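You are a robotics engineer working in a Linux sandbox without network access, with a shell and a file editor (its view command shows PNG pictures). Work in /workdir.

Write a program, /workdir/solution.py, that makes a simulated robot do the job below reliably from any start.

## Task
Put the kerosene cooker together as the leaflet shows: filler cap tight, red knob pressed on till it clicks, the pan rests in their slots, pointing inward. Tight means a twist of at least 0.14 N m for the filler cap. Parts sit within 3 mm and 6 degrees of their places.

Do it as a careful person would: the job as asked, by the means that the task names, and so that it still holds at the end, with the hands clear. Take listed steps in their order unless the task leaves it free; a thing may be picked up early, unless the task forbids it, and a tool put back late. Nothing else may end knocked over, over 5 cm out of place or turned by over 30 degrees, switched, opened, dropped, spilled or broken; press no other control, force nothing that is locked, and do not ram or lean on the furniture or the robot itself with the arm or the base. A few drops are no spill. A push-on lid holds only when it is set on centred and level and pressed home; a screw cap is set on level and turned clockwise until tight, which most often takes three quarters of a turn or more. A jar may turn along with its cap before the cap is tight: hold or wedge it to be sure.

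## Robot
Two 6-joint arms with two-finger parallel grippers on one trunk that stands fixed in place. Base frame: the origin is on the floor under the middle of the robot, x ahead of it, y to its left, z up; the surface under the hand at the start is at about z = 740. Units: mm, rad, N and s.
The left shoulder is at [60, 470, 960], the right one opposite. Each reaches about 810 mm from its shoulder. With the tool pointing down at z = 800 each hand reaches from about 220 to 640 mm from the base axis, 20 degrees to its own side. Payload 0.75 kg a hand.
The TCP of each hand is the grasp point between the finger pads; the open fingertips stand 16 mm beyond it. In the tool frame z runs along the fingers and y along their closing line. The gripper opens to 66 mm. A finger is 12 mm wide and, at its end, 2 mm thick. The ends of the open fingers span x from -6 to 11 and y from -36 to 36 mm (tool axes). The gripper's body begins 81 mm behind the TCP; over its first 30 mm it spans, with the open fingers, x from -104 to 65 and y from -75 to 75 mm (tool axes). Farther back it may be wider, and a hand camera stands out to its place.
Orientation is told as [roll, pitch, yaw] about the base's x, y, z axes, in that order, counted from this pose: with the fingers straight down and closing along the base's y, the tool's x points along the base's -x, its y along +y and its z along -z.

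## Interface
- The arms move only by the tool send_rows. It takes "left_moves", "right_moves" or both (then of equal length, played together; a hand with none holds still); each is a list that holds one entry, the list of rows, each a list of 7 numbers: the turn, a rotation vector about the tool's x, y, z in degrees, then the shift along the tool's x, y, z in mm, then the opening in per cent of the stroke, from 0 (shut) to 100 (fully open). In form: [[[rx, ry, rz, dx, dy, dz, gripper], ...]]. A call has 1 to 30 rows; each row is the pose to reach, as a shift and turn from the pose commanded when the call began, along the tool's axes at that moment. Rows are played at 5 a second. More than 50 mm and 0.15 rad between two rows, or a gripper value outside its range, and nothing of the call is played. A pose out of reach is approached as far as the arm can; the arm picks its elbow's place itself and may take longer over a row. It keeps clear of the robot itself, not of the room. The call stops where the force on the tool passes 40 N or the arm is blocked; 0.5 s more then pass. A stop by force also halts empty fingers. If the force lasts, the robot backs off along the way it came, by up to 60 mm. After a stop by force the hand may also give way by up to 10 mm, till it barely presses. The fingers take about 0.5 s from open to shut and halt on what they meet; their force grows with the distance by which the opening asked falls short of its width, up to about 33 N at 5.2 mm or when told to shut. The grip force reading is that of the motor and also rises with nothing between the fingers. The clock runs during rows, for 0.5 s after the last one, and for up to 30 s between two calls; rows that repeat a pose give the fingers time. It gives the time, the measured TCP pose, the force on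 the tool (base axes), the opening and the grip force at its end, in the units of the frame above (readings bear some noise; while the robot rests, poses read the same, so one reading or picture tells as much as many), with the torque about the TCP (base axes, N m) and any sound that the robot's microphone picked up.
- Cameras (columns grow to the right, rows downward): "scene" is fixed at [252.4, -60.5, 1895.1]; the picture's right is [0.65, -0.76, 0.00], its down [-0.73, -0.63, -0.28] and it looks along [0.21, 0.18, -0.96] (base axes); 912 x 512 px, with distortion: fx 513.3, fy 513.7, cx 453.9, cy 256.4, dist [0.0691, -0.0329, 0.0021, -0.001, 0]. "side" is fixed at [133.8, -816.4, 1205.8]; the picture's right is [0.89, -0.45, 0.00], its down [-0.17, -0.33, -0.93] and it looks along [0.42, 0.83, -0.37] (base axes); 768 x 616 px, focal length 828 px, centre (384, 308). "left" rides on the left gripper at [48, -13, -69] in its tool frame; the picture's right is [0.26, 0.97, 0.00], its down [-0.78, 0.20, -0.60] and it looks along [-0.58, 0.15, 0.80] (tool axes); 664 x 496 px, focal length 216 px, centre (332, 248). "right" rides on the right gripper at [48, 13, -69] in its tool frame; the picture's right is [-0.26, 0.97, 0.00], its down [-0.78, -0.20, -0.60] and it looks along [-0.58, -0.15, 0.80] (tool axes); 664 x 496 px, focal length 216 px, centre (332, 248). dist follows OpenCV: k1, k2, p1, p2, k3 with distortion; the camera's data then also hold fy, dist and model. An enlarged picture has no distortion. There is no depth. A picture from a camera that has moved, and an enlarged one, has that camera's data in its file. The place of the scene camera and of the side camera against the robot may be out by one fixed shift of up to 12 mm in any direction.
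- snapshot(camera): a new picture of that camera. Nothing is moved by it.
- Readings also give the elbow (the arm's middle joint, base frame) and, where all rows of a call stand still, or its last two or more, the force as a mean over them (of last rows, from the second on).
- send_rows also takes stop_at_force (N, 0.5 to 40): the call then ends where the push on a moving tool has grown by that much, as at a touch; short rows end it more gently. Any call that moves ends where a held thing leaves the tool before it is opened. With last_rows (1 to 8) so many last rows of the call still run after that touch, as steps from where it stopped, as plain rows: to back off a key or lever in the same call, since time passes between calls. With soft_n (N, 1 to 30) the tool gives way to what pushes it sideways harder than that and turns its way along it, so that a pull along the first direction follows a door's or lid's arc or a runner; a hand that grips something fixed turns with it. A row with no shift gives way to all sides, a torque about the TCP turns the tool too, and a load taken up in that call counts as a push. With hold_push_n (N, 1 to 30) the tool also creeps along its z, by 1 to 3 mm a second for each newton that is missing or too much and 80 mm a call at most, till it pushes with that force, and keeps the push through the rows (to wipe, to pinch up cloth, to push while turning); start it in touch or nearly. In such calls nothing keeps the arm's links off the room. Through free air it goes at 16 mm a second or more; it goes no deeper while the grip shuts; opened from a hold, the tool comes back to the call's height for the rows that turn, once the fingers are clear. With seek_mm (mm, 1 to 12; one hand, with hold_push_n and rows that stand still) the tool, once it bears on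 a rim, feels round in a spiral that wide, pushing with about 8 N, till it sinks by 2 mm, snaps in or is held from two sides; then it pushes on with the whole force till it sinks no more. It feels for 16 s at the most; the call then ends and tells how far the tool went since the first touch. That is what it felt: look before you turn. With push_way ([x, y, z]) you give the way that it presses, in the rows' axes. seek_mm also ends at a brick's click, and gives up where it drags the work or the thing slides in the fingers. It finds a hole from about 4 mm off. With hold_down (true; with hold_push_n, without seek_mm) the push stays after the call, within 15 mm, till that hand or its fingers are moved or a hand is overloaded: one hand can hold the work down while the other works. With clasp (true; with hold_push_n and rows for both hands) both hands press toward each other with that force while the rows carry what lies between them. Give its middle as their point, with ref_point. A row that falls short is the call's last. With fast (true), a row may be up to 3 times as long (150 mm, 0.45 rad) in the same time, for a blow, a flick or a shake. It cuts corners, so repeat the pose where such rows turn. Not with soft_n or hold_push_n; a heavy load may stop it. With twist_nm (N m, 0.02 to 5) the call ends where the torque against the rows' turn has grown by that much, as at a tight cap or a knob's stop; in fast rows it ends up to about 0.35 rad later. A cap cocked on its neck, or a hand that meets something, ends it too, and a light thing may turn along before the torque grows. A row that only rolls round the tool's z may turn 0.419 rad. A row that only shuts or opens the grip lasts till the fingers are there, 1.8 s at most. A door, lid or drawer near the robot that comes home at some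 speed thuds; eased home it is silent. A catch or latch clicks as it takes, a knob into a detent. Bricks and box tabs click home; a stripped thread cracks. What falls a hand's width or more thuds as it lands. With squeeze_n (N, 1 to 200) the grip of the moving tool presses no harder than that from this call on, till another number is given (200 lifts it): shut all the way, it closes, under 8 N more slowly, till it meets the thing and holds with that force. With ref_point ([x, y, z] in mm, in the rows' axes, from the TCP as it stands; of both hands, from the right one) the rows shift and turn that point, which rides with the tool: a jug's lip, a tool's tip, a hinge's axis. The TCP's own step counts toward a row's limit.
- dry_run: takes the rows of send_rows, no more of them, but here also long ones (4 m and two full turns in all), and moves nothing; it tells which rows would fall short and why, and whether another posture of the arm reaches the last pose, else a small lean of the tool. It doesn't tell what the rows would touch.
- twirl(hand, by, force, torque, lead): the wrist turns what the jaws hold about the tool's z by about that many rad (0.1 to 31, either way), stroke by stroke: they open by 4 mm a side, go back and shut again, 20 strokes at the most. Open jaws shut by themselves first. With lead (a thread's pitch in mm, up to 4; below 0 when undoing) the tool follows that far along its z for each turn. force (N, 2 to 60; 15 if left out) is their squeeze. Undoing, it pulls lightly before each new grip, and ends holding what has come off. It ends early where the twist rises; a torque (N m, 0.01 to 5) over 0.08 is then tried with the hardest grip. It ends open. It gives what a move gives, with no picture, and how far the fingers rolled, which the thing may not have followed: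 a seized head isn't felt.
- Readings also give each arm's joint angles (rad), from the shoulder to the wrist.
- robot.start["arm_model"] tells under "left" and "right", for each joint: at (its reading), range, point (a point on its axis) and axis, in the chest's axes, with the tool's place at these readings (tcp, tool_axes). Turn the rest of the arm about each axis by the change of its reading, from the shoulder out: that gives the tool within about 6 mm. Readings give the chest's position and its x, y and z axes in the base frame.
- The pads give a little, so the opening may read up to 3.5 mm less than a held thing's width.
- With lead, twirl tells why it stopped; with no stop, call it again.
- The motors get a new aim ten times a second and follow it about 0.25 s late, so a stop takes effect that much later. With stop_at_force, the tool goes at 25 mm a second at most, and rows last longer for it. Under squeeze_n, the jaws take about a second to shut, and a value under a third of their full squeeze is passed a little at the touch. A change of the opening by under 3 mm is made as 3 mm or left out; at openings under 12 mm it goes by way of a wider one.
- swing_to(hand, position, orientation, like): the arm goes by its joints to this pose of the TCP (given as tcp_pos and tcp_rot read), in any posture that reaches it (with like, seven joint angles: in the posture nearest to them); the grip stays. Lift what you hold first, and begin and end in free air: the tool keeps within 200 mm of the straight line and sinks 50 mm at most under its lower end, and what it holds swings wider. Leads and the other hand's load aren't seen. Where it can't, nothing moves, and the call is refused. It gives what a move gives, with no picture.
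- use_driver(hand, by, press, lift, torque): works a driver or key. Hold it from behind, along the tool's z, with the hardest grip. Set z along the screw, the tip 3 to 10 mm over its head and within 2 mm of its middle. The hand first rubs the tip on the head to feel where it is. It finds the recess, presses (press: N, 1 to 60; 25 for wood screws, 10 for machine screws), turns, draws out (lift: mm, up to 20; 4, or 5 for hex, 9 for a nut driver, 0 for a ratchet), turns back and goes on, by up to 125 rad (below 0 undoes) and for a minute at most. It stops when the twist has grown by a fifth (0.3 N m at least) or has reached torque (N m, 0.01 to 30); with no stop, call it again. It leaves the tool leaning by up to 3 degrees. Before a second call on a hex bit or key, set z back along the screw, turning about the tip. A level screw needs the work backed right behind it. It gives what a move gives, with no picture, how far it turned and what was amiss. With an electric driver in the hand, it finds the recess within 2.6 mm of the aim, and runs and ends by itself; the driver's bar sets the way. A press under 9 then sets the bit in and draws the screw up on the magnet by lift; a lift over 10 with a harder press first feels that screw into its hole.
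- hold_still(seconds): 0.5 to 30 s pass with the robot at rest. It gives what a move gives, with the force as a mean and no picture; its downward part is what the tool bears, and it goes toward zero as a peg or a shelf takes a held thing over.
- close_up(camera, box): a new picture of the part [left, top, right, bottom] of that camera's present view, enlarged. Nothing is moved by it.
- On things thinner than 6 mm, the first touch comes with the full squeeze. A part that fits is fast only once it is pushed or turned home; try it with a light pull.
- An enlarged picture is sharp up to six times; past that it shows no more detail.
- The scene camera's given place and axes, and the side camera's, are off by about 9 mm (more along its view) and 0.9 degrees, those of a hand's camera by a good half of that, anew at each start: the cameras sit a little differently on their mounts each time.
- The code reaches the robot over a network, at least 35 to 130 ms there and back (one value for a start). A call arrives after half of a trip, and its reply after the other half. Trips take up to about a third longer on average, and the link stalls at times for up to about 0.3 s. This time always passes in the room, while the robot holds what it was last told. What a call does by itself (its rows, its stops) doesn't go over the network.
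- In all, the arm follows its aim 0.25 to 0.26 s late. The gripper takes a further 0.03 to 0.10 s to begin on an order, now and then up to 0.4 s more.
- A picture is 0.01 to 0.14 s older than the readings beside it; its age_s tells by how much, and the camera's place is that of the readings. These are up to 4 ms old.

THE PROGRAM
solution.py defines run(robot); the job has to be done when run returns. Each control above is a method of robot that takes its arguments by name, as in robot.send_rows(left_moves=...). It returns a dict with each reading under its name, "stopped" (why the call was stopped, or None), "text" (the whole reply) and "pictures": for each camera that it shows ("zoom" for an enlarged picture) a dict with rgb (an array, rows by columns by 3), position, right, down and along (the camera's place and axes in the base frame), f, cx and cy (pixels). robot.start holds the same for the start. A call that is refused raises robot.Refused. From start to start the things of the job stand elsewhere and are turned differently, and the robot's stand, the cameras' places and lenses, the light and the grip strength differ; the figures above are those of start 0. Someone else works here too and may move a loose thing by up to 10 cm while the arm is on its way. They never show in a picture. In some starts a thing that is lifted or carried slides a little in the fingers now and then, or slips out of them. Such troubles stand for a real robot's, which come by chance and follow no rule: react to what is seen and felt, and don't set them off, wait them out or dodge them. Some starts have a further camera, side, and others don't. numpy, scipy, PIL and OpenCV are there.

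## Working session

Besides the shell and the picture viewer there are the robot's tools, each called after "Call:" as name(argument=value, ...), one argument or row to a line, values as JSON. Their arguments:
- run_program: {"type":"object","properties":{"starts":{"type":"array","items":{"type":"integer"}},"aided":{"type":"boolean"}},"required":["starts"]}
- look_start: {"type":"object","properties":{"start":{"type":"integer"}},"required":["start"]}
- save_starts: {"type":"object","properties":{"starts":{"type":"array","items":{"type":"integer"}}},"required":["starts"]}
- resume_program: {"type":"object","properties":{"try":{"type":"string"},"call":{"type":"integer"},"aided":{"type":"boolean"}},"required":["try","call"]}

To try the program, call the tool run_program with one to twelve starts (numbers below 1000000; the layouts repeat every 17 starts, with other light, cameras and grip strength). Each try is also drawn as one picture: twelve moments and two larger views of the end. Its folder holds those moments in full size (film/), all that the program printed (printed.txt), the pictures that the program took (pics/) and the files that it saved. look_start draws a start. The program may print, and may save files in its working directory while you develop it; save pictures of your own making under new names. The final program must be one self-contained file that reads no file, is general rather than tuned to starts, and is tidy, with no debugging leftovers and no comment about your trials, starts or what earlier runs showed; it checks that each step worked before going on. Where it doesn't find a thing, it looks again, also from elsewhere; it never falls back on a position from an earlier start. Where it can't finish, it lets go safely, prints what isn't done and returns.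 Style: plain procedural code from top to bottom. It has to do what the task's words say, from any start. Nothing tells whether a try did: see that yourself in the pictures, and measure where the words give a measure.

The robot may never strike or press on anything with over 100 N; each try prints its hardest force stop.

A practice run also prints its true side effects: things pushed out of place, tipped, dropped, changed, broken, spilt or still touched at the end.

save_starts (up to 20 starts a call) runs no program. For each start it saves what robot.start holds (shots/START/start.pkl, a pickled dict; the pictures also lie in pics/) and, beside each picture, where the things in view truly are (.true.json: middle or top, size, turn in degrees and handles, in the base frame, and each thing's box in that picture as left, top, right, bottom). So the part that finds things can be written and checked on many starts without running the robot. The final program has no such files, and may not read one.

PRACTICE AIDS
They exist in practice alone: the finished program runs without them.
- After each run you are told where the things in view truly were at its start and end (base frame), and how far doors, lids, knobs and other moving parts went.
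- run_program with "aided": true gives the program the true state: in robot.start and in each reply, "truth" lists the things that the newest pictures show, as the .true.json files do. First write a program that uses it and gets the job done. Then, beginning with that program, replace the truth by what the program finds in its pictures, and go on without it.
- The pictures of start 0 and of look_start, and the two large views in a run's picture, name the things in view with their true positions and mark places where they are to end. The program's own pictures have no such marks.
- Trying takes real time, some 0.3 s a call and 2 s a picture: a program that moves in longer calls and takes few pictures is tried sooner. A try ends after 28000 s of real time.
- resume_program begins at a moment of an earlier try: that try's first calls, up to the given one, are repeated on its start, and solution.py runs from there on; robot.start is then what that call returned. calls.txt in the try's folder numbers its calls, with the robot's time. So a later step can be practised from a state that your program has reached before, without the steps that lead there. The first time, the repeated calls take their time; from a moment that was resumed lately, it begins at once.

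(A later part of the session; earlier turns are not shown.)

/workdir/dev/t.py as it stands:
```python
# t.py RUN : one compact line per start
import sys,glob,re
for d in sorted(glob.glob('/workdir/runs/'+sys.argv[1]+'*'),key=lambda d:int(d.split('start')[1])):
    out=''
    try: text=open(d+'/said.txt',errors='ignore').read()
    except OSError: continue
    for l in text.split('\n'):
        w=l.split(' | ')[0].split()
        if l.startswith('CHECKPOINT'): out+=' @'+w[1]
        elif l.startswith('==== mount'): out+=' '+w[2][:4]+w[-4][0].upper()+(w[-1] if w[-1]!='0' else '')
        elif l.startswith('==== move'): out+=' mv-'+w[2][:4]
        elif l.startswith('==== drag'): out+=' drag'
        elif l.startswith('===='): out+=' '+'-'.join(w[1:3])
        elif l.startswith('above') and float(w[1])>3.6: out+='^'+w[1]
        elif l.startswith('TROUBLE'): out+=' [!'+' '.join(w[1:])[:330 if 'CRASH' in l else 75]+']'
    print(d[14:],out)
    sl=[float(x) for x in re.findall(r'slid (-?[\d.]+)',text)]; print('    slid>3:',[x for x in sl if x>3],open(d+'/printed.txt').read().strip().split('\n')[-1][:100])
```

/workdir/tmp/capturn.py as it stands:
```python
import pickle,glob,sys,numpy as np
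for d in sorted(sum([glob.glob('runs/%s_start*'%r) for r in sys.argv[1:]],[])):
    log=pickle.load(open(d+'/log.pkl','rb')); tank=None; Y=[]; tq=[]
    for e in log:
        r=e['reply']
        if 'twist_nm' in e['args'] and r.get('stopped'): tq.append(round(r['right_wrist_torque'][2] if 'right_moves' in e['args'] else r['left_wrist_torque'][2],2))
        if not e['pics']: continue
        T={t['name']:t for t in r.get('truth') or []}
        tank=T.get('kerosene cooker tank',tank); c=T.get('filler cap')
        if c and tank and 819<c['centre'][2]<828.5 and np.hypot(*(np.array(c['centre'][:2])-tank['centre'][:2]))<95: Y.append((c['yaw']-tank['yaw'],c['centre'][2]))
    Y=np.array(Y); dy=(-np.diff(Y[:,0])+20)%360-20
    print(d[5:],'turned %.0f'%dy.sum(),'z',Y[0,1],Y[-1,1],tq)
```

Call:
run_program(
  starts=[131,132,133,134,135,136,137,138,139,140,141,142],
  aided=true,
)

```text
start 131: the program ran to its end; ended at 944 s after 738 calls; force stops 0; side effects: none; picture: runs/046_start131/film.png
truly, at the start (base frame, mm): kerosene cooker tank middle [477.0, 12.0, 829.0], turned -99.0 degrees; narrow flame sleeve middle [386.0, -427.0, 777.0], turned 152.0 degrees; flame spreader middle [333.0, -342.0, 752.0], turned 50.0 degrees; wide flame sleeve middle [392.0, -255.0, 775.0], turned 118.0 degrees; heat drum middle [589.0, -283.0, 780.0], turned -60.0 degrees; cooker top ring middle [584.0, 312.0, 749.0], turned -85.0 degrees; pan rest middle [342.0, 219.0, 757.0], turned 76.0 degrees; pan rest middle [310.0, -11.0, 757.0], turned 105.0 degrees; pan rest middle [406.0, 420.0, 757.0], turned 104.0 degrees; filler cap middle [476.0, -319.0, 749.0], turned 70.0 degrees; wick lever knob middle [651.0, -392.0, 751.0], turned 156.0 degrees
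truly, at the end (base frame, mm): kerosene cooker tank middle [361.0, 36.0, 828.0], turned -80.0 degrees; narrow flame sleeve middle [358.0, 50.0, 856.0], turned -152.0 degrees; flame spreader middle [359.0, 49.0, 899.0], turned -164.0 degrees; wide flame sleeve middle [358.0, 50.0, 854.0], turned 159.0 degrees; heat drum middle [359.0, 49.0, 859.0], turned -80.0 degrees; cooker top ring middle [359.0, 49.0, 914.0], turned -79.0 degrees; pan rest middle [300.0, 38.0, 926.0], turned -169.0 degrees; pan rest middle [398.0, 4.0, 926.0], turned -50.0 degrees; pan rest middle [378.0, 105.0, 926.0], turned 71.0 degrees; filler cap middle [271.0, 34.0, 821.0], turned 172.0 degrees; wick lever knob middle [383.0, -82.0, 813.0], turned -27.0 degrees
Setback with the cap: the tank is not where it was.

start 132: the program ran to its end; ended at 1087 s after 977 calls; force stops 0; side effects: none; picture: runs/046_start132/film.png
truly, at the start (base frame, mm): kerosene cooker tank middle [420.0, 163.0, 829.0], turned 79.0 degrees; narrow flame sleeve middle [368.0, -84.0, 777.0], turned -107.0 degrees; flame spreader middle [657.0, -241.0, 752.0], turned 122.0 degrees; wide flame sleeve middle [451.0, -77.0, 775.0], turned 102.0 degrees; heat drum middle [590.0, -115.0, 780.0], turned -35.0 degrees; cooker top ring middle [560.0, 487.0, 749.0], turned 88.0 degrees; pan rest middle [634.0, 147.0, 757.0], turned 88.0 degrees; pan rest middle [606.0, 343.0, 757.0], turned -127.0 degrees; pan rest middle [312.0, 421.0, 757.0], turned -166.0 degrees; filler cap middle [345.0, -198.0, 749.0], turned 136.0 degrees; wick lever knob middle [417.0, -162.0, 751.0], turned -47.0 degrees
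truly, at the end (base frame, mm): kerosene cooker tank middle [369.0, 153.0, 828.0], turned -21.0 degrees; narrow flame sleeve middle [356.0, 158.0, 856.0], turned -98.0 degrees; flame spreader middle [356.0, 157.0, 899.0], turned 41.0 degrees; wide flame sleeve middle [355.0, 157.0, 854.0], turned 24.0 degrees; heat drum middle [355.0, 158.0, 859.0], turned -144.0 degrees; cooker top ring middle [355.0, 157.0, 914.0], turned -16.0 degrees; pan rest middle [411.0, 171.0, 926.0], turned 14.0 degrees; pan rest middle [313.0, 200.0, 926.0], turned 134.0 degrees; pan rest middle [338.0, 100.0, 926.0], turned -106.0 degrees; filler cap middle [324.0, 76.0, 821.0], turned 69.0 degrees; wick lever knob middle [481.0, 109.0, 813.0], turned 96.0 degrees
Setback with the cap: the tank is not where it was.

start 133: the program ran to its end; ended at 890 s after 678 calls; force stops 0; side effects: none; picture: runs/046_start133/film.png
truly, at the start (base frame, mm): kerosene cooker tank middle [422.0, -26.0, 829.0], turned -180.0 degrees; narrow flame sleeve middle [273.0, -341.0, 777.0], turned 112.0 degrees; flame spreader middle [471.0, -209.0, 752.0], turned -64.0 degrees; wide flame sleeve middle [387.0, -489.0, 775.0], turned -79.0 degrees; heat drum middle [524.0, -352.0, 780.0], turned 70.0 degrees; cooker top ring middle [490.0, 227.0, 749.0], turned 92.0 degrees; pan rest middle [306.0, 378.0, 757.0], turned 77.0 degrees; pan rest middle [255.0, 205.0, 757.0], turned 8.0 degrees; pan rest middle [337.0, 241.0, 757.0], turned -128.0 degrees; filler cap middle [373.0, -349.0, 749.0], turned -168.0 degrees; wick lever knob middle [672.0, -135.0, 751.0], turned -112.0 degrees
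truly, at the end (base frame, mm): kerosene cooker tank middle [324.0, 29.0, 828.0], turned 151.0 degrees; narrow flame sleeve middle [337.0, 23.0, 856.0], turned 83.0 degrees; flame spreader middle [337.0, 23.0, 899.0], turned -137.0 degrees; wide flame sleeve middle [336.0, 22.0, 854.0], turned -123.0 degrees; heat drum middle [336.0, 22.0, 859.0], turned -4.0 degrees; cooker top ring middle [336.0, 22.0, 914.0], turned 152.0 degrees; pan rest middle [367.0, -28.0, 926.0], turned -58.0 degrees; pan rest middle [277.0, 20.0, 926.0], turned -178.0 degrees; pan rest middle [364.0, 74.0, 926.0], turned 63.0 degrees; filler cap middle [379.0, 100.0, 821.0], turned 121.0 degrees; wick lever knob middle [219.0, 87.0, 813.0], turned -95.0 degrees

start 134: the program ran to its end; ended at 990 s after 778 calls; force stops 0; side effects: none; picture: runs/046_start134/film.png
truly, at the start (base frame, mm): kerosene cooker tank middle [423.0, -32.0, 829.0], turned -88.0 degrees; narrow flame sleeve middle [410.0, -480.0, 777.0], turned -166.0 degrees; flame spreader middle [281.0, -307.0, 752.0], turned -54.0 degrees; wide flame sleeve middle [599.0, -83.0, 775.0], turned -5.0 degrees; heat drum middle [497.0, -309.0, 780.0], turned -62.0 degrees; cooker top ring middle [541.0, 239.0, 749.0], turned -105.0 degrees; pan rest middle [379.0, 190.0, 757.0], turned -148.0 degrees; pan rest middle [261.0, 96.0, 757.0], turned 114.0 degrees; pan rest middle [311.0, 346.0, 757.0], turned 15.0 degrees; filler cap middle [366.0, -289.0, 749.0], turned -179.0 degrees; wick lever knob middle [577.0, -159.0, 751.0], turned -5.0 degrees; cooker leaflet middle [777.0, 196.0, 873.0], turned -90.0 degrees
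truly, at the end (base frame, mm): kerosene cooker tank middle [347.0, 17.0, 828.0], turned -75.0 degrees; narrow flame sleeve middle [344.0, 31.0, 856.0], turned -93.0 degrees; flame spreader middle [343.0, 31.0, 899.0], turned 170.0 degrees; wide flame sleeve middle [344.0, 31.0, 854.0], turned -5.0 degrees; heat drum middle [344.0, 31.0, 859.0], turned -109.0 degrees; cooker top ring middle [344.0, 30.0, 914.0], turned -75.0 degrees; pan rest middle [360.0, 87.0, 926.0], turned 75.0 degrees; pan rest middle [287.0, 14.0, 926.0], turned -165.0 degrees; pan rest middle [385.0, -11.0, 926.0], turned -45.0 degrees; filler cap middle [258.0, 8.0, 821.0], turned -89.0 degrees; wick lever knob middle [378.0, -99.0, 813.0], turned 56.0 degrees
Setback with the ring: the left arm stopped: stopped in row 4 (left hand): the held thing left the tool; the commanded pose is now the measured one.
Setback with the rest 2: the left arm stopped: stopped in row 4 (left hand): the held thing left the tool; the commanded pose is now the measured one.

start 135: the program ran to its end; ended at 1117 s after 885 calls; force stops 0; side effects: none; picture: runs/046_start135/film.png
truly, at the start (base frame, mm): kerosene cooker tank middle [579.0, -34.0, 829.0], turned 7.0 degrees; narrow flame sleeve middle [622.0, -263.0, 777.0], turned -111.0 degrees; flame spreader middle [504.0, -255.0, 752.0], turned -142.0 degrees; wide flame sleeve middle [403.0, -254.0, 775.0], turned -74.0 degrees; heat drum middle [585.0, -467.0, 780.0], turned 106.0 degrees; cooker top ring middle [541.0, 220.0, 749.0], turned -89.0 degrees; pan rest middle [372.0, 81.0, 757.0], turned 40.0 degrees; pan rest middle [539.0, 386.0, 757.0], turned 178.0 degrees; pan rest middle [394.0, 175.0, 757.0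], turned 9.0 degrees; filler cap middle [383.0, -76.0, 749.0], turned 54.0 degrees; wick lever knob middle [379.0, -403.0, 751.0], turned -107.0 degrees
truly, at the end (base frame, mm): kerosene cooker tank middle [390.0, 33.0, 828.0], turned -9.0 degrees; narrow flame sleeve middle [376.0, 34.0, 856.0], turned -150.0 degrees; flame spreader middle [376.0, 34.0, 899.0], turned -137.0 degrees; wide flame sleeve middle [376.0, 34.0, 854.0], turned -84.0 degrees; heat drum middle [376.0, 34.0, 859.0], turned 170.0 degrees; cooker top ring middle [376.0, 34.0, 914.0], turned -130.0 degrees; pan rest middle [432.0, 54.0, 926.0], turned 21.0 degrees; pan rest middle [366.0, -25.0, 926.0], turned -100.0 degrees; pan rest middle [331.0, 71.0, 926.0], turned 141.0 degrees; filler cap middle [362.0, -52.0, 821.0], turned 19.0 degrees; wick lever knob middle [509.0, 13.0, 813.0], turned 110.0 degrees

start 136: the program ran to its end; ended at 1067 s after 866 calls; force stops 0; side effects: none; picture: runs/046_start136/film.png
truly, at the start (base frame, mm): kerosene cooker tank middle [543.0, 134.0, 829.0], turned -13.0 degrees; narrow flame sleeve middle [411.0, -340.0, 777.0], turned -26.0 degrees; flame spreader middle [727.0, -225.0, 752.0], turned -47.0 degrees; wide flame sleeve middle [490.0, -57.0, 775.0], turned -86.0 degrees; heat drum middle [643.0, -96.0, 780.0], turned -105.0 degrees; cooker top ring middle [567.0, 431.0, 749.0], turned 104.0 degrees; pan rest middle [377.0, 454.0, 757.0], turned 131.0 degrees; pan rest middle [330.0, 83.0, 757.0], turned -164.0 degrees; pan rest middle [308.0, 182.0, 757.0], turned -25.0 degrees; filler cap middle [596.0, -240.0, 749.0], turned -21.0 degrees; wick lever knob middle [386.0, -156.0, 751.0], turned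 -19.0 degrees
truly, at the end (base frame, mm): kerosene cooker tank middle [367.0, 85.0, 828.0], turned -21.0 degrees; narrow flame sleeve middle [353.0, 89.0, 856.0], turned -107.0 degrees; flame spreader middle [352.0, 89.0, 899.0], turned -129.0 degrees; wide flame sleeve middle [352.0, 89.0, 854.0], turned 178.0 degrees; heat drum middle [352.0, 89.0, 859.0], turned -155.0 degrees; cooker top ring middle [353.0, 89.0, 914.0], turned 99.0 degrees; pan rest middle [315.0, 134.0, 926.0], turned 129.0 degrees; pan rest middle [331.0, 33.0, 926.0], turned -111.0 degrees; pan rest middle [410.0, 98.0, 926.0], turned 9.0 degrees; filler cap middle [321.0, 8.0, 821.0], turned -118.0 degrees; wick lever knob middle [479.0, 41.0, 813.0], turned 110.0 degrees

start 137: the program ran to its end; ended at 984 s after 807 calls; force stops 0; side effects: none; picture: runs/046_start137/film.png
truly, at the start (base frame, mm): kerosene cooker tank middle [419.0, -10.0, 829.0], turned 180.0 degrees; narrow flame sleeve middle [428.0, -298.0, 777.0], turned 51.0 degrees; flame spreader middle [534.0, -333.0, 752.0], turned -63.0 degrees; wide flame sleeve middle [645.0, -157.0, 775.0], turned 174.0 degrees; heat drum middle [689.0, -344.0, 780.0], turned 98.0 degrees; cooker top ring middle [537.0, 225.0, 749.0], turned -89.0 degrees; pan rest middle [349.0, 207.0, 757.0], turned -50.0 degrees; pan rest middle [433.0, 407.0, 757.0], turned -140.0 degrees; pan rest middle [399.0, 295.0, 757.0], turned 121.0 degrees; filler cap middle [489.0, -214.0, 749.0], turned 28.0 degrees; wick lever knob middle [350.0, -221.0, 751.0], turned -79.0 degrees
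truly, at the end (base frame, mm): kerosene cooker tank middle [339.0, 27.0, 828.0], turned 177.0 degrees; narrow flame sleeve middle [353.0, 26.0, 856.0], turned 48.0 degrees; flame spreader middle [353.0, 26.0, 899.0], turned -53.0 degrees; wide flame sleeve middle [353.0, 26.0, 854.0], turned 170.0 degrees; heat drum middle [353.0, 26.0, 859.0], turned 82.0 degrees; cooker top ring middle [355.0, 26.0, 914.0], turned -64.0 degrees; pan rest middle [404.0, -7.0, 926.0], turned -33.0 degrees; pan rest middle [359.0, 84.0, 926.0], turned 86.0 degrees; pan rest middle [302.0, 0.0, 926.0], turned -154.0 degrees; filler cap middle [359.0, 114.0, 821.0], turned -135.0 degrees; wick lever knob middle [219.0, 34.0, 813.0], turned -52.0 degrees
Setback with the cap: the cap slides in the fingers.

start 138: the program ran to its end; ended at 908 s after 806 calls; force stops 0; side effects: none; picture: runs/046_start138/film.png
truly, at the start (base frame, mm): kerosene cooker tank middle [589.0, -80.0, 829.0], turned -99.0 degrees; narrow flame sleeve middle [358.0, -175.0, 777.0], turned -80.0 degrees; flame spreader middle [534.0, -314.0, 752.0], turned -152.0 degrees; wide flame sleeve middle [589.0, -397.0, 775.0], turned -160.0 degrees; heat drum middle [658.0, -515.0, 780.0], turned -156.0 degrees; cooker top ring middle [588.0, 298.0, 749.0], turned 88.0 degrees; pan rest middle [456.0, 108.0, 757.0], turned 138.0 degrees; pan rest middle [376.0, 206.0, 757.0], turned 101.0 degrees; pan rest middle [435.0, 282.0, 757.0], turned 99.0 degrees; filler cap middle [360.0, -277.0, 749.0], turned 148.0 degrees; wick lever knob middle [645.0, -298.0, 751.0], turned 44.0 degrees
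truly, at the end (base frame, mm): kerosene cooker tank middle [369.0, 96.0, 828.0], turned -124.0 degrees; narrow flame sleeve middle [377.0, 107.0, 856.0], turned -113.0 degrees; flame spreader middle [377.0, 107.0, 899.0], turned 175.0 degrees; wide flame sleeve middle [377.0, 107.0, 854.0], turned -102.0 degrees; heat drum middle [377.0, 107.0, 859.0], turned -114.0 degrees; cooker top ring middle [377.0, 108.0, 914.0], turned -4.0 degrees; pan rest middle [327.0, 141.0, 926.0], turned 146.0 degrees; pan rest middle [372.0, 49.0, 926.0], turned -94.0 degrees; pan rest middle [430.0, 134.0, 926.0], turned 26.0 degrees; filler cap middle [304.0, 157.0, 821.0], turned 116.0 degrees; wick lever knob middle [302.0, -4.0, 813.0], turned 56.0 degrees

start 139: the program ran to its end; ended at 856 s after 732 calls; force stops 0; side effects: none; picture: runs/046_start139/film.png
truly, at the start (base frame, mm): kerosene cooker tank middle [485.0, -58.0, 829.0], turned -79.0 degrees; narrow flame sleeve middle [354.0, -252.0, 777.0], turned -172.0 degrees; flame spreader middle [371.0, -374.0, 752.0], turned 170.0 degrees; wide flame sleeve middle [475.0, -436.0, 775.0], turned 162.0 degrees; heat drum middle [495.0, -310.0, 780.0], turned 77.0 degrees; cooker top ring middle [595.0, 270.0, 749.0], turned -91.0 degrees; pan rest middle [298.0, 170.0, 757.0], turned -120.0 degrees; pan rest middle [397.0, 246.0, 757.0], turned -91.0 degrees; pan rest middle [469.0, 213.0, 757.0], turned -91.0 degrees; filler cap middle [666.0, -364.0, 749.0], turned -85.0 degrees; wick lever knob middle [657.0, -172.0, 751.0], turned 86.0 degrees
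truly, at the end (base frame, mm): kerosene cooker tank middle [366.0, 42.0, 828.0], turned -89.0 degrees; narrow flame sleeve middle [366.0, 56.0, 856.0], turned -141.0 degrees; flame spreader middle [367.0, 55.0, 899.0], turned -144.0 degrees; wide flame sleeve middle [366.0, 56.0, 854.0], turned 132.0 degrees; heat drum middle [366.0, 55.0, 859.0], turned 3.0 degrees; cooker top ring middle [366.0, 55.0, 914.0], turned -90.0 degrees; pan rest middle [395.0, 5.0, 926.0], turned -59.0 degrees; pan rest middle [307.0, 55.0, 926.0], turned -180.0 degrees; pan rest middle [396.0, 107.0, 926.0], turned 60.0 degrees; filler cap middle [278.0, 55.0, 821.0], turned 36.0 degrees; wick lever knob middle [367.0, -79.0, 813.0], turned 104.0 degrees

start 140: the program ran to its end; ended at 1200 s after 1025 calls; force stops 0; side effects: none; picture: runs/046_start140/film.png
truly, at the start (base frame, mm): kerosene cooker tank middle [472.0, 67.0, 829.0], turned -90.0 degrees; narrow flame sleeve middle [349.0, -278.0, 777.0], turned -19.0 degrees; flame spreader middle [454.0, -404.0, 752.0], turned 65.0 degrees; wide flame sleeve middle [391.0, -152.0, 775.0], turned 63.0 degrees; heat drum middle [591.0, -249.0, 780.0], turned -157.0 degrees; cooker top ring middle [557.0, 395.0, 749.0], turned 32.0 degrees; pan rest middle [381.0, 247.0, 757.0], turned 56.0 degrees; pan rest middle [301.0, 215.0, 757.0], turned -117.0 degrees; pan rest middle [376.0, 443.0, 757.0], turned 61.0 degrees; filler cap middle [627.0, -384.0, 749.0], turned 103.0 degrees; wick lever knob middle [295.0, -126.0, 751.0], turned 177.0 degrees
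truly, at the end (base frame, mm): kerosene cooker tank middle [345.0, 22.0, 828.0], turned -100.0 degrees; narrow flame sleeve middle [347.0, 36.0, 856.0], turned -31.0 degrees; flame spreader middle [347.0, 36.0, 899.0], turned 144.0 degrees; wide flame sleeve middle [347.0, 36.0, 854.0], turned 53.0 degrees; heat drum middle [347.0, 36.0, 859.0], turned -96.0 degrees; cooker top ring middle [348.0, 35.0, 914.0], turned 20.0 degrees; pan rest middle [386.0, 80.0, 926.0], turned 50.0 degrees; pan rest middle [290.0, 45.0, 926.0], turned 170.0 degrees; pan rest middle [369.0, -20.0, 926.0], turned -69.0 degrees; wick lever knob middle [325.0, -97.0, 813.0], turned -148.0 degrees
Setback with the cap: the cap left the fingers.
Setback with the spreader: the spreader slides in the fingers.

start 141: the program ran to its end; ended at 891 s after 793 calls; force stops 0; side effects: none; picture: runs/046_start141/film.png
truly, at the start (base frame, mm): kerosene cooker tank middle [546.0, 23.0, 829.0], turned -85.0 degrees; narrow flame sleeve middle [389.0, -278.0, 777.0], turned -77.0 degrees; flame spreader middle [581.0, -359.0, 752.0], turned -12.0 degrees; wide flame sleeve middle [326.0, 4.0, 775.0], turned 166.0 degrees; heat drum middle [628.0, -191.0, 780.0], turned 3.0 degrees; cooker top ring middle [508.0, 410.0, 749.0], turned -113.0 degrees; pan rest middle [588.0, 229.0, 757.0], turned 153.0 degrees; pan rest middle [318.0, 175.0, 757.0], turned 118.0 degrees; pan rest middle [344.0, 380.0, 757.0], turned -52.0 degrees; filler cap middle [370.0, -195.0, 749.0], turned -148.0 degrees; wick lever knob middle [564.0, -298.0, 751.0], turned 23.0 degrees
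truly, at the end (base frame, mm): kerosene cooker tank middle [363.0, 71.0, 828.0], turned -96.0 degrees; narrow flame sleeve middle [364.0, 85.0, 856.0], turned -68.0 degrees; flame spreader middle [364.0, 84.0, 899.0], turned -5.0 degrees; wide flame sleeve middle [365.0, 85.0, 854.0], turned -170.0 degrees; heat drum middle [365.0, 84.0, 859.0], turned 12.0 degrees; cooker top ring middle [364.0, 85.0, 914.0], turned -96.0 degrees; pan rest middle [389.0, 30.0, 926.0], turned -66.0 degrees; pan rest middle [305.0, 92.0, 926.0], turned 174.0 degrees; pan rest middle [399.0, 133.0, 926.0], turned 54.0 degrees; filler cap middle [277.0, 94.0, 821.0], turned -138.0 degrees; wick lever knob middle [351.0, -49.0, 813.0], turned 18.0 degrees

start 142: the program ran to its end; ended at 1020 s after 845 calls; force stops 0; side effects: none; picture: runs/046_start142/film.png
truly, at the start (base frame, mm): kerosene cooker tank middle [421.0, -82.0, 829.0], turned 88.0 degrees; narrow flame sleeve middle [709.0, -133.0, 777.0], turned 76.0 degrees; flame spreader middle [624.0, -251.0, 752.0], turned 89.0 degrees; wide flame sleeve middle [566.0, -498.0, 775.0], turned 82.0 degrees; heat drum middle [505.0, -327.0, 780.0], turned 5.0 degrees; cooker top ring middle [534.0, 265.0, 749.0], turned -39.0 degrees; pan rest middle [315.0, 196.0, 757.0], turned 71.0 degrees; pan rest middle [382.0, 93.0, 757.0], turned 147.0 degrees; pan rest middle [354.0, 416.0, 757.0], turned 13.0 degrees; filler cap middle [339.0, -321.0, 749.0], turned -173.0 degrees; wick lever knob middle [613.0, -330.0, 751.0], turned 39.0 degrees
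truly, at the end (base frame, mm): kerosene cooker tank middle [374.0, 33.0, 828.0], turned -4.0 degrees; narrow flame sleeve middle [359.0, 33.0, 856.0], turned -97.0 degrees; flame spreader middle [359.0, 32.0, 899.0], turned 174.0 degrees; wide flame sleeve middle [359.0, 33.0, 854.0], turned 48.0 degrees; heat drum middle [359.0, 32.0, 859.0], turned -130.0 degrees; cooker top ring middle [360.0, 34.0, 914.0], turned -5.0 degrees; pan rest middle [355.0, -24.0, 926.0], turned -95.0 degrees; pan rest middle [414.0, 59.0, 926.0], turned 25.0 degrees; pan rest middle [314.0, 67.0, 926.0], turned 145.0 degrees; filler cap middle [352.0, -54.0, 821.0], turned -57.0 degrees; wick lever knob middle [494.0, 23.0, 813.0], turned 154.0 degrees
Setback with the cap: the tank is not where it was.
```

```bash
cd /workdir; ls; python3 dev/t.py 046
```

```text
__pycache__
dev
final.py
final_044.py
pics
runs
shots
solution.py
src
src_031b
src_036
src_039
src_042
start0
tmp
046_start131  @0 @29 drag [!35 the tank is not where it was] @35 @47 drag @82 capR @216 knobR16 @275 narrR8 @317 spreR8 @357 wideR16 @414 drumR @469 mv-rest drag @543 ringL @587 restL @630 restL @677 restR40
    slid>3: [3.9, 3.9] Setback with the cap: the tank is not where it was.
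046_start132  @0 @28 drag @49 drag [!52 the tank is not where it was] @52 @62 drag @83 mv-cap mv-knob mv-narr mv-wide drag @273 capR @405 knobR @454 narrR @498 spreR24 @538 wideR @592 drumR24 @659 drag @688 drag @725 drag @762 ringL^4.8 @811 restL @861 restL @912 restL32
    slid>3: [] Setback with the cap: the tank is not where it was.
046_start133  @0 @28 drag @52 capR @174 knobR40 @231 narrR @267 spreR @302 wideR8 @349 drumR @398 drag @424 drag @460 ringL @510 restL @555 restL @602 restL24
    slid>3: [] 
046_start134  @0 @30 drag @52 capR @179 knobR16 @235 narrR8 @278 spreR8 @316 wideR32 @370 drumR @423 mv-rest [!442 the left arm stopped: stopped in row 4 (left hand): the held thing left] @442 @461 mv-rest drag @529 ringL @585 restL8 @637 restL [!650 the left arm stopped: stopped in row 4 (left hand): the held thing left] @650 @667 restL @715 restL24
    slid>3: [] Setback with the rest 2: the left arm stopped: stopped in row 4 (left hand): the held thing left the
046_start135  @0 @37 mv-cap mv-spre mv-wide drag @161 capR @285 knobR8 @349 narrR16 @393 spreR @437 wideR @473 drumR @526 drag @549 @549 drag @569 mv-rest mv-rest drag @677 ringL @724 restL8 @773 restL8 @817 restL16
    slid>3: [] 
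046_start136  @0 @31 mv-wide mv-rest drag @125 drag @149 mv-knob drag @217 capR @349 knobR8 @399 narrR @441 spreR40 @478 wideR @520 drumR32 @578 drag @604 mv-rest drag @682 ringL @729 restL @771 restL @817 restL
    slid>3: [] 
046_start137  @0 @29 drag @54 mv-cap @99 capL [!115 the cap slides in the fingers] @115 mv-cap @156 capL @292 knobR @347 narrR8 @396 spreR16 @428 wideR32 @476 drumR32 @531 drumR16 @590 drag @616 ringL @656 restL @701 restL @749 restL24
    slid>3: [12.1] Setback with the cap: the cap slides in the fingers.
046_start138  @0 @34 drag @57 capR @183 knobR16 @235 narrR16 @280 spreR16 @325 wideR16 @372 drumR16 @416 drag @440 drag @471 mv-rest drag @551 mv-rest drag @616 ringL @659 restL @703 restL8 @748 restL
    slid>3: [] 
046_start139  @0 @28 drag @49 mv-cap @78 capR @202 knobR32 @260 narrR8 @308 spreR8 @356 wideR16 @399 drumR @454 drag @479 mv-rest drag @544 ringL^4.4 @597 restL @641 restL @685 restL16
    slid>3: [] 
046_start140  @0 @25 mv-wide drag @96 capR [!231 the cap left the fingers] @231 @242 capR @262 knobR @317 narrR8 @370 spreR8 @407 wideR16 @459 drumR @528 mv-drum mv-wide spreR8 [!606 the spreader slides in the fingers] @606 mv-spre @647 spreR8 @686 wideR16 @737 drumR @793 drag @824 ringL @867 restL @911 restL @960 restL16
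    slid>3: [7.2] Setback with the spreader: the spreader slides in the fingers.
046_start141  @0 @24 drag @52 drag @78 capR @207 knobR @265 narrR16 @321 spreR16 @357 wideR24 @416 drumR24 @485 mv-rest drag @560 ringL^4.7 @605 restL @653 restL @692 mv-rest @732 restL16
    slid>3: [] 
046_start142  @0 @29 drag [!35 the tank is not where it was] @35 @46 capR @192 knobR @246 narrR48 @295 spreR8 @339 wideR @385 drumR @440 mv-rest drag @521 drag @562 drag @589 ringL @635 restL @689 restL8 @745 mv-rest @784 restL24
    slid>3: [] Setback with the cap: the tank is not where it was.
```

```bash
cd /workdir; cat dev/final.sh; cat dev/b.sh; wc -l src/*; python3 tmp/capturn.py 046
```

```text
#!/bin/bash
# tidy build
cd /workdir; python3 - <<'PY'
import glob,re
s='\n\n\n'.join(open(f).read().strip('\n') for f in sorted(glob.glob('src/[a-y]_*.py')))+'\n'
s=''.join(l for l in s.splitlines(True) if '# DEBUG' not in l)
assert not re.search(r'\b(say|remember|checkpoint|VERB|RESUME|Logged|debug_stop|tr)\b\(?',s.replace('says','')), re.findall(r'.*\b(?:say|remember|checkpoint|VERB|RESUME|Logged|debug_stop|tr)\b.*',s)
open('final.py','w').write(s); compile(s,'final.py','exec'); print(len(s.splitlines()),'lines, longest',max(map(len,s.splitlines())))
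PY
#!/bin/bash
# b.sh MAXTROUBLES [run call] : debug build of the whole program
cd /workdir; R=None; [ -n "$2" ] && R="('$2',$3)"
(cat src/[a-y]_*.py; echo; cat dev/logger.py; echo "MAXTROUBLES=$1; RESUME=$R") > solution.py; python3 -m py_compile solution.py
   89 src/a_head.py
  134 src/b_shapes.py
  261 src/c_vision.py
  201 src/d_arm.py
  238 src/e_map.py
  116 src/f_look.py
  440 src/g_plan.py
  117 src/h_work.py
  264 src/i_mount.py
 1860 total
046_start131 turned 1079 z 827.0 821.0 [-0.28, -0.31]
046_start132 turned 1080 z 827.0 821.0 [-0.26, -0.33]
046_start133 turned 1076 z 827.0 821.0 [-0.29, -0.34]
046_start134 turned 1079 z 827.0 821.0 [-0.34, -0.33]
046_start135 turned 1077 z 827.0 821.0 [-0.32, -0.35]
046_start136 turned 1080 z 827.0 821.0 [-0.36, -0.36]
046_start137 turned 1079 z 827.0 821.0 [-0.37, -0.42]
046_start138 turned 1078 z 827.0 821.0 [-0.35, -0.36]
046_start139 turned 1080 z 827.0 821.0 [-0.33, -0.41]
046_start140 turned 1075 z 827.0 821.0 [-0.02, -0.27, -0.35]
046_start141 turned 1079 z 827.0 821.0 [-0.28, -0.34]
046_start142 turned 1080 z 827.0 821.0 [-0.3, -0.31]
```

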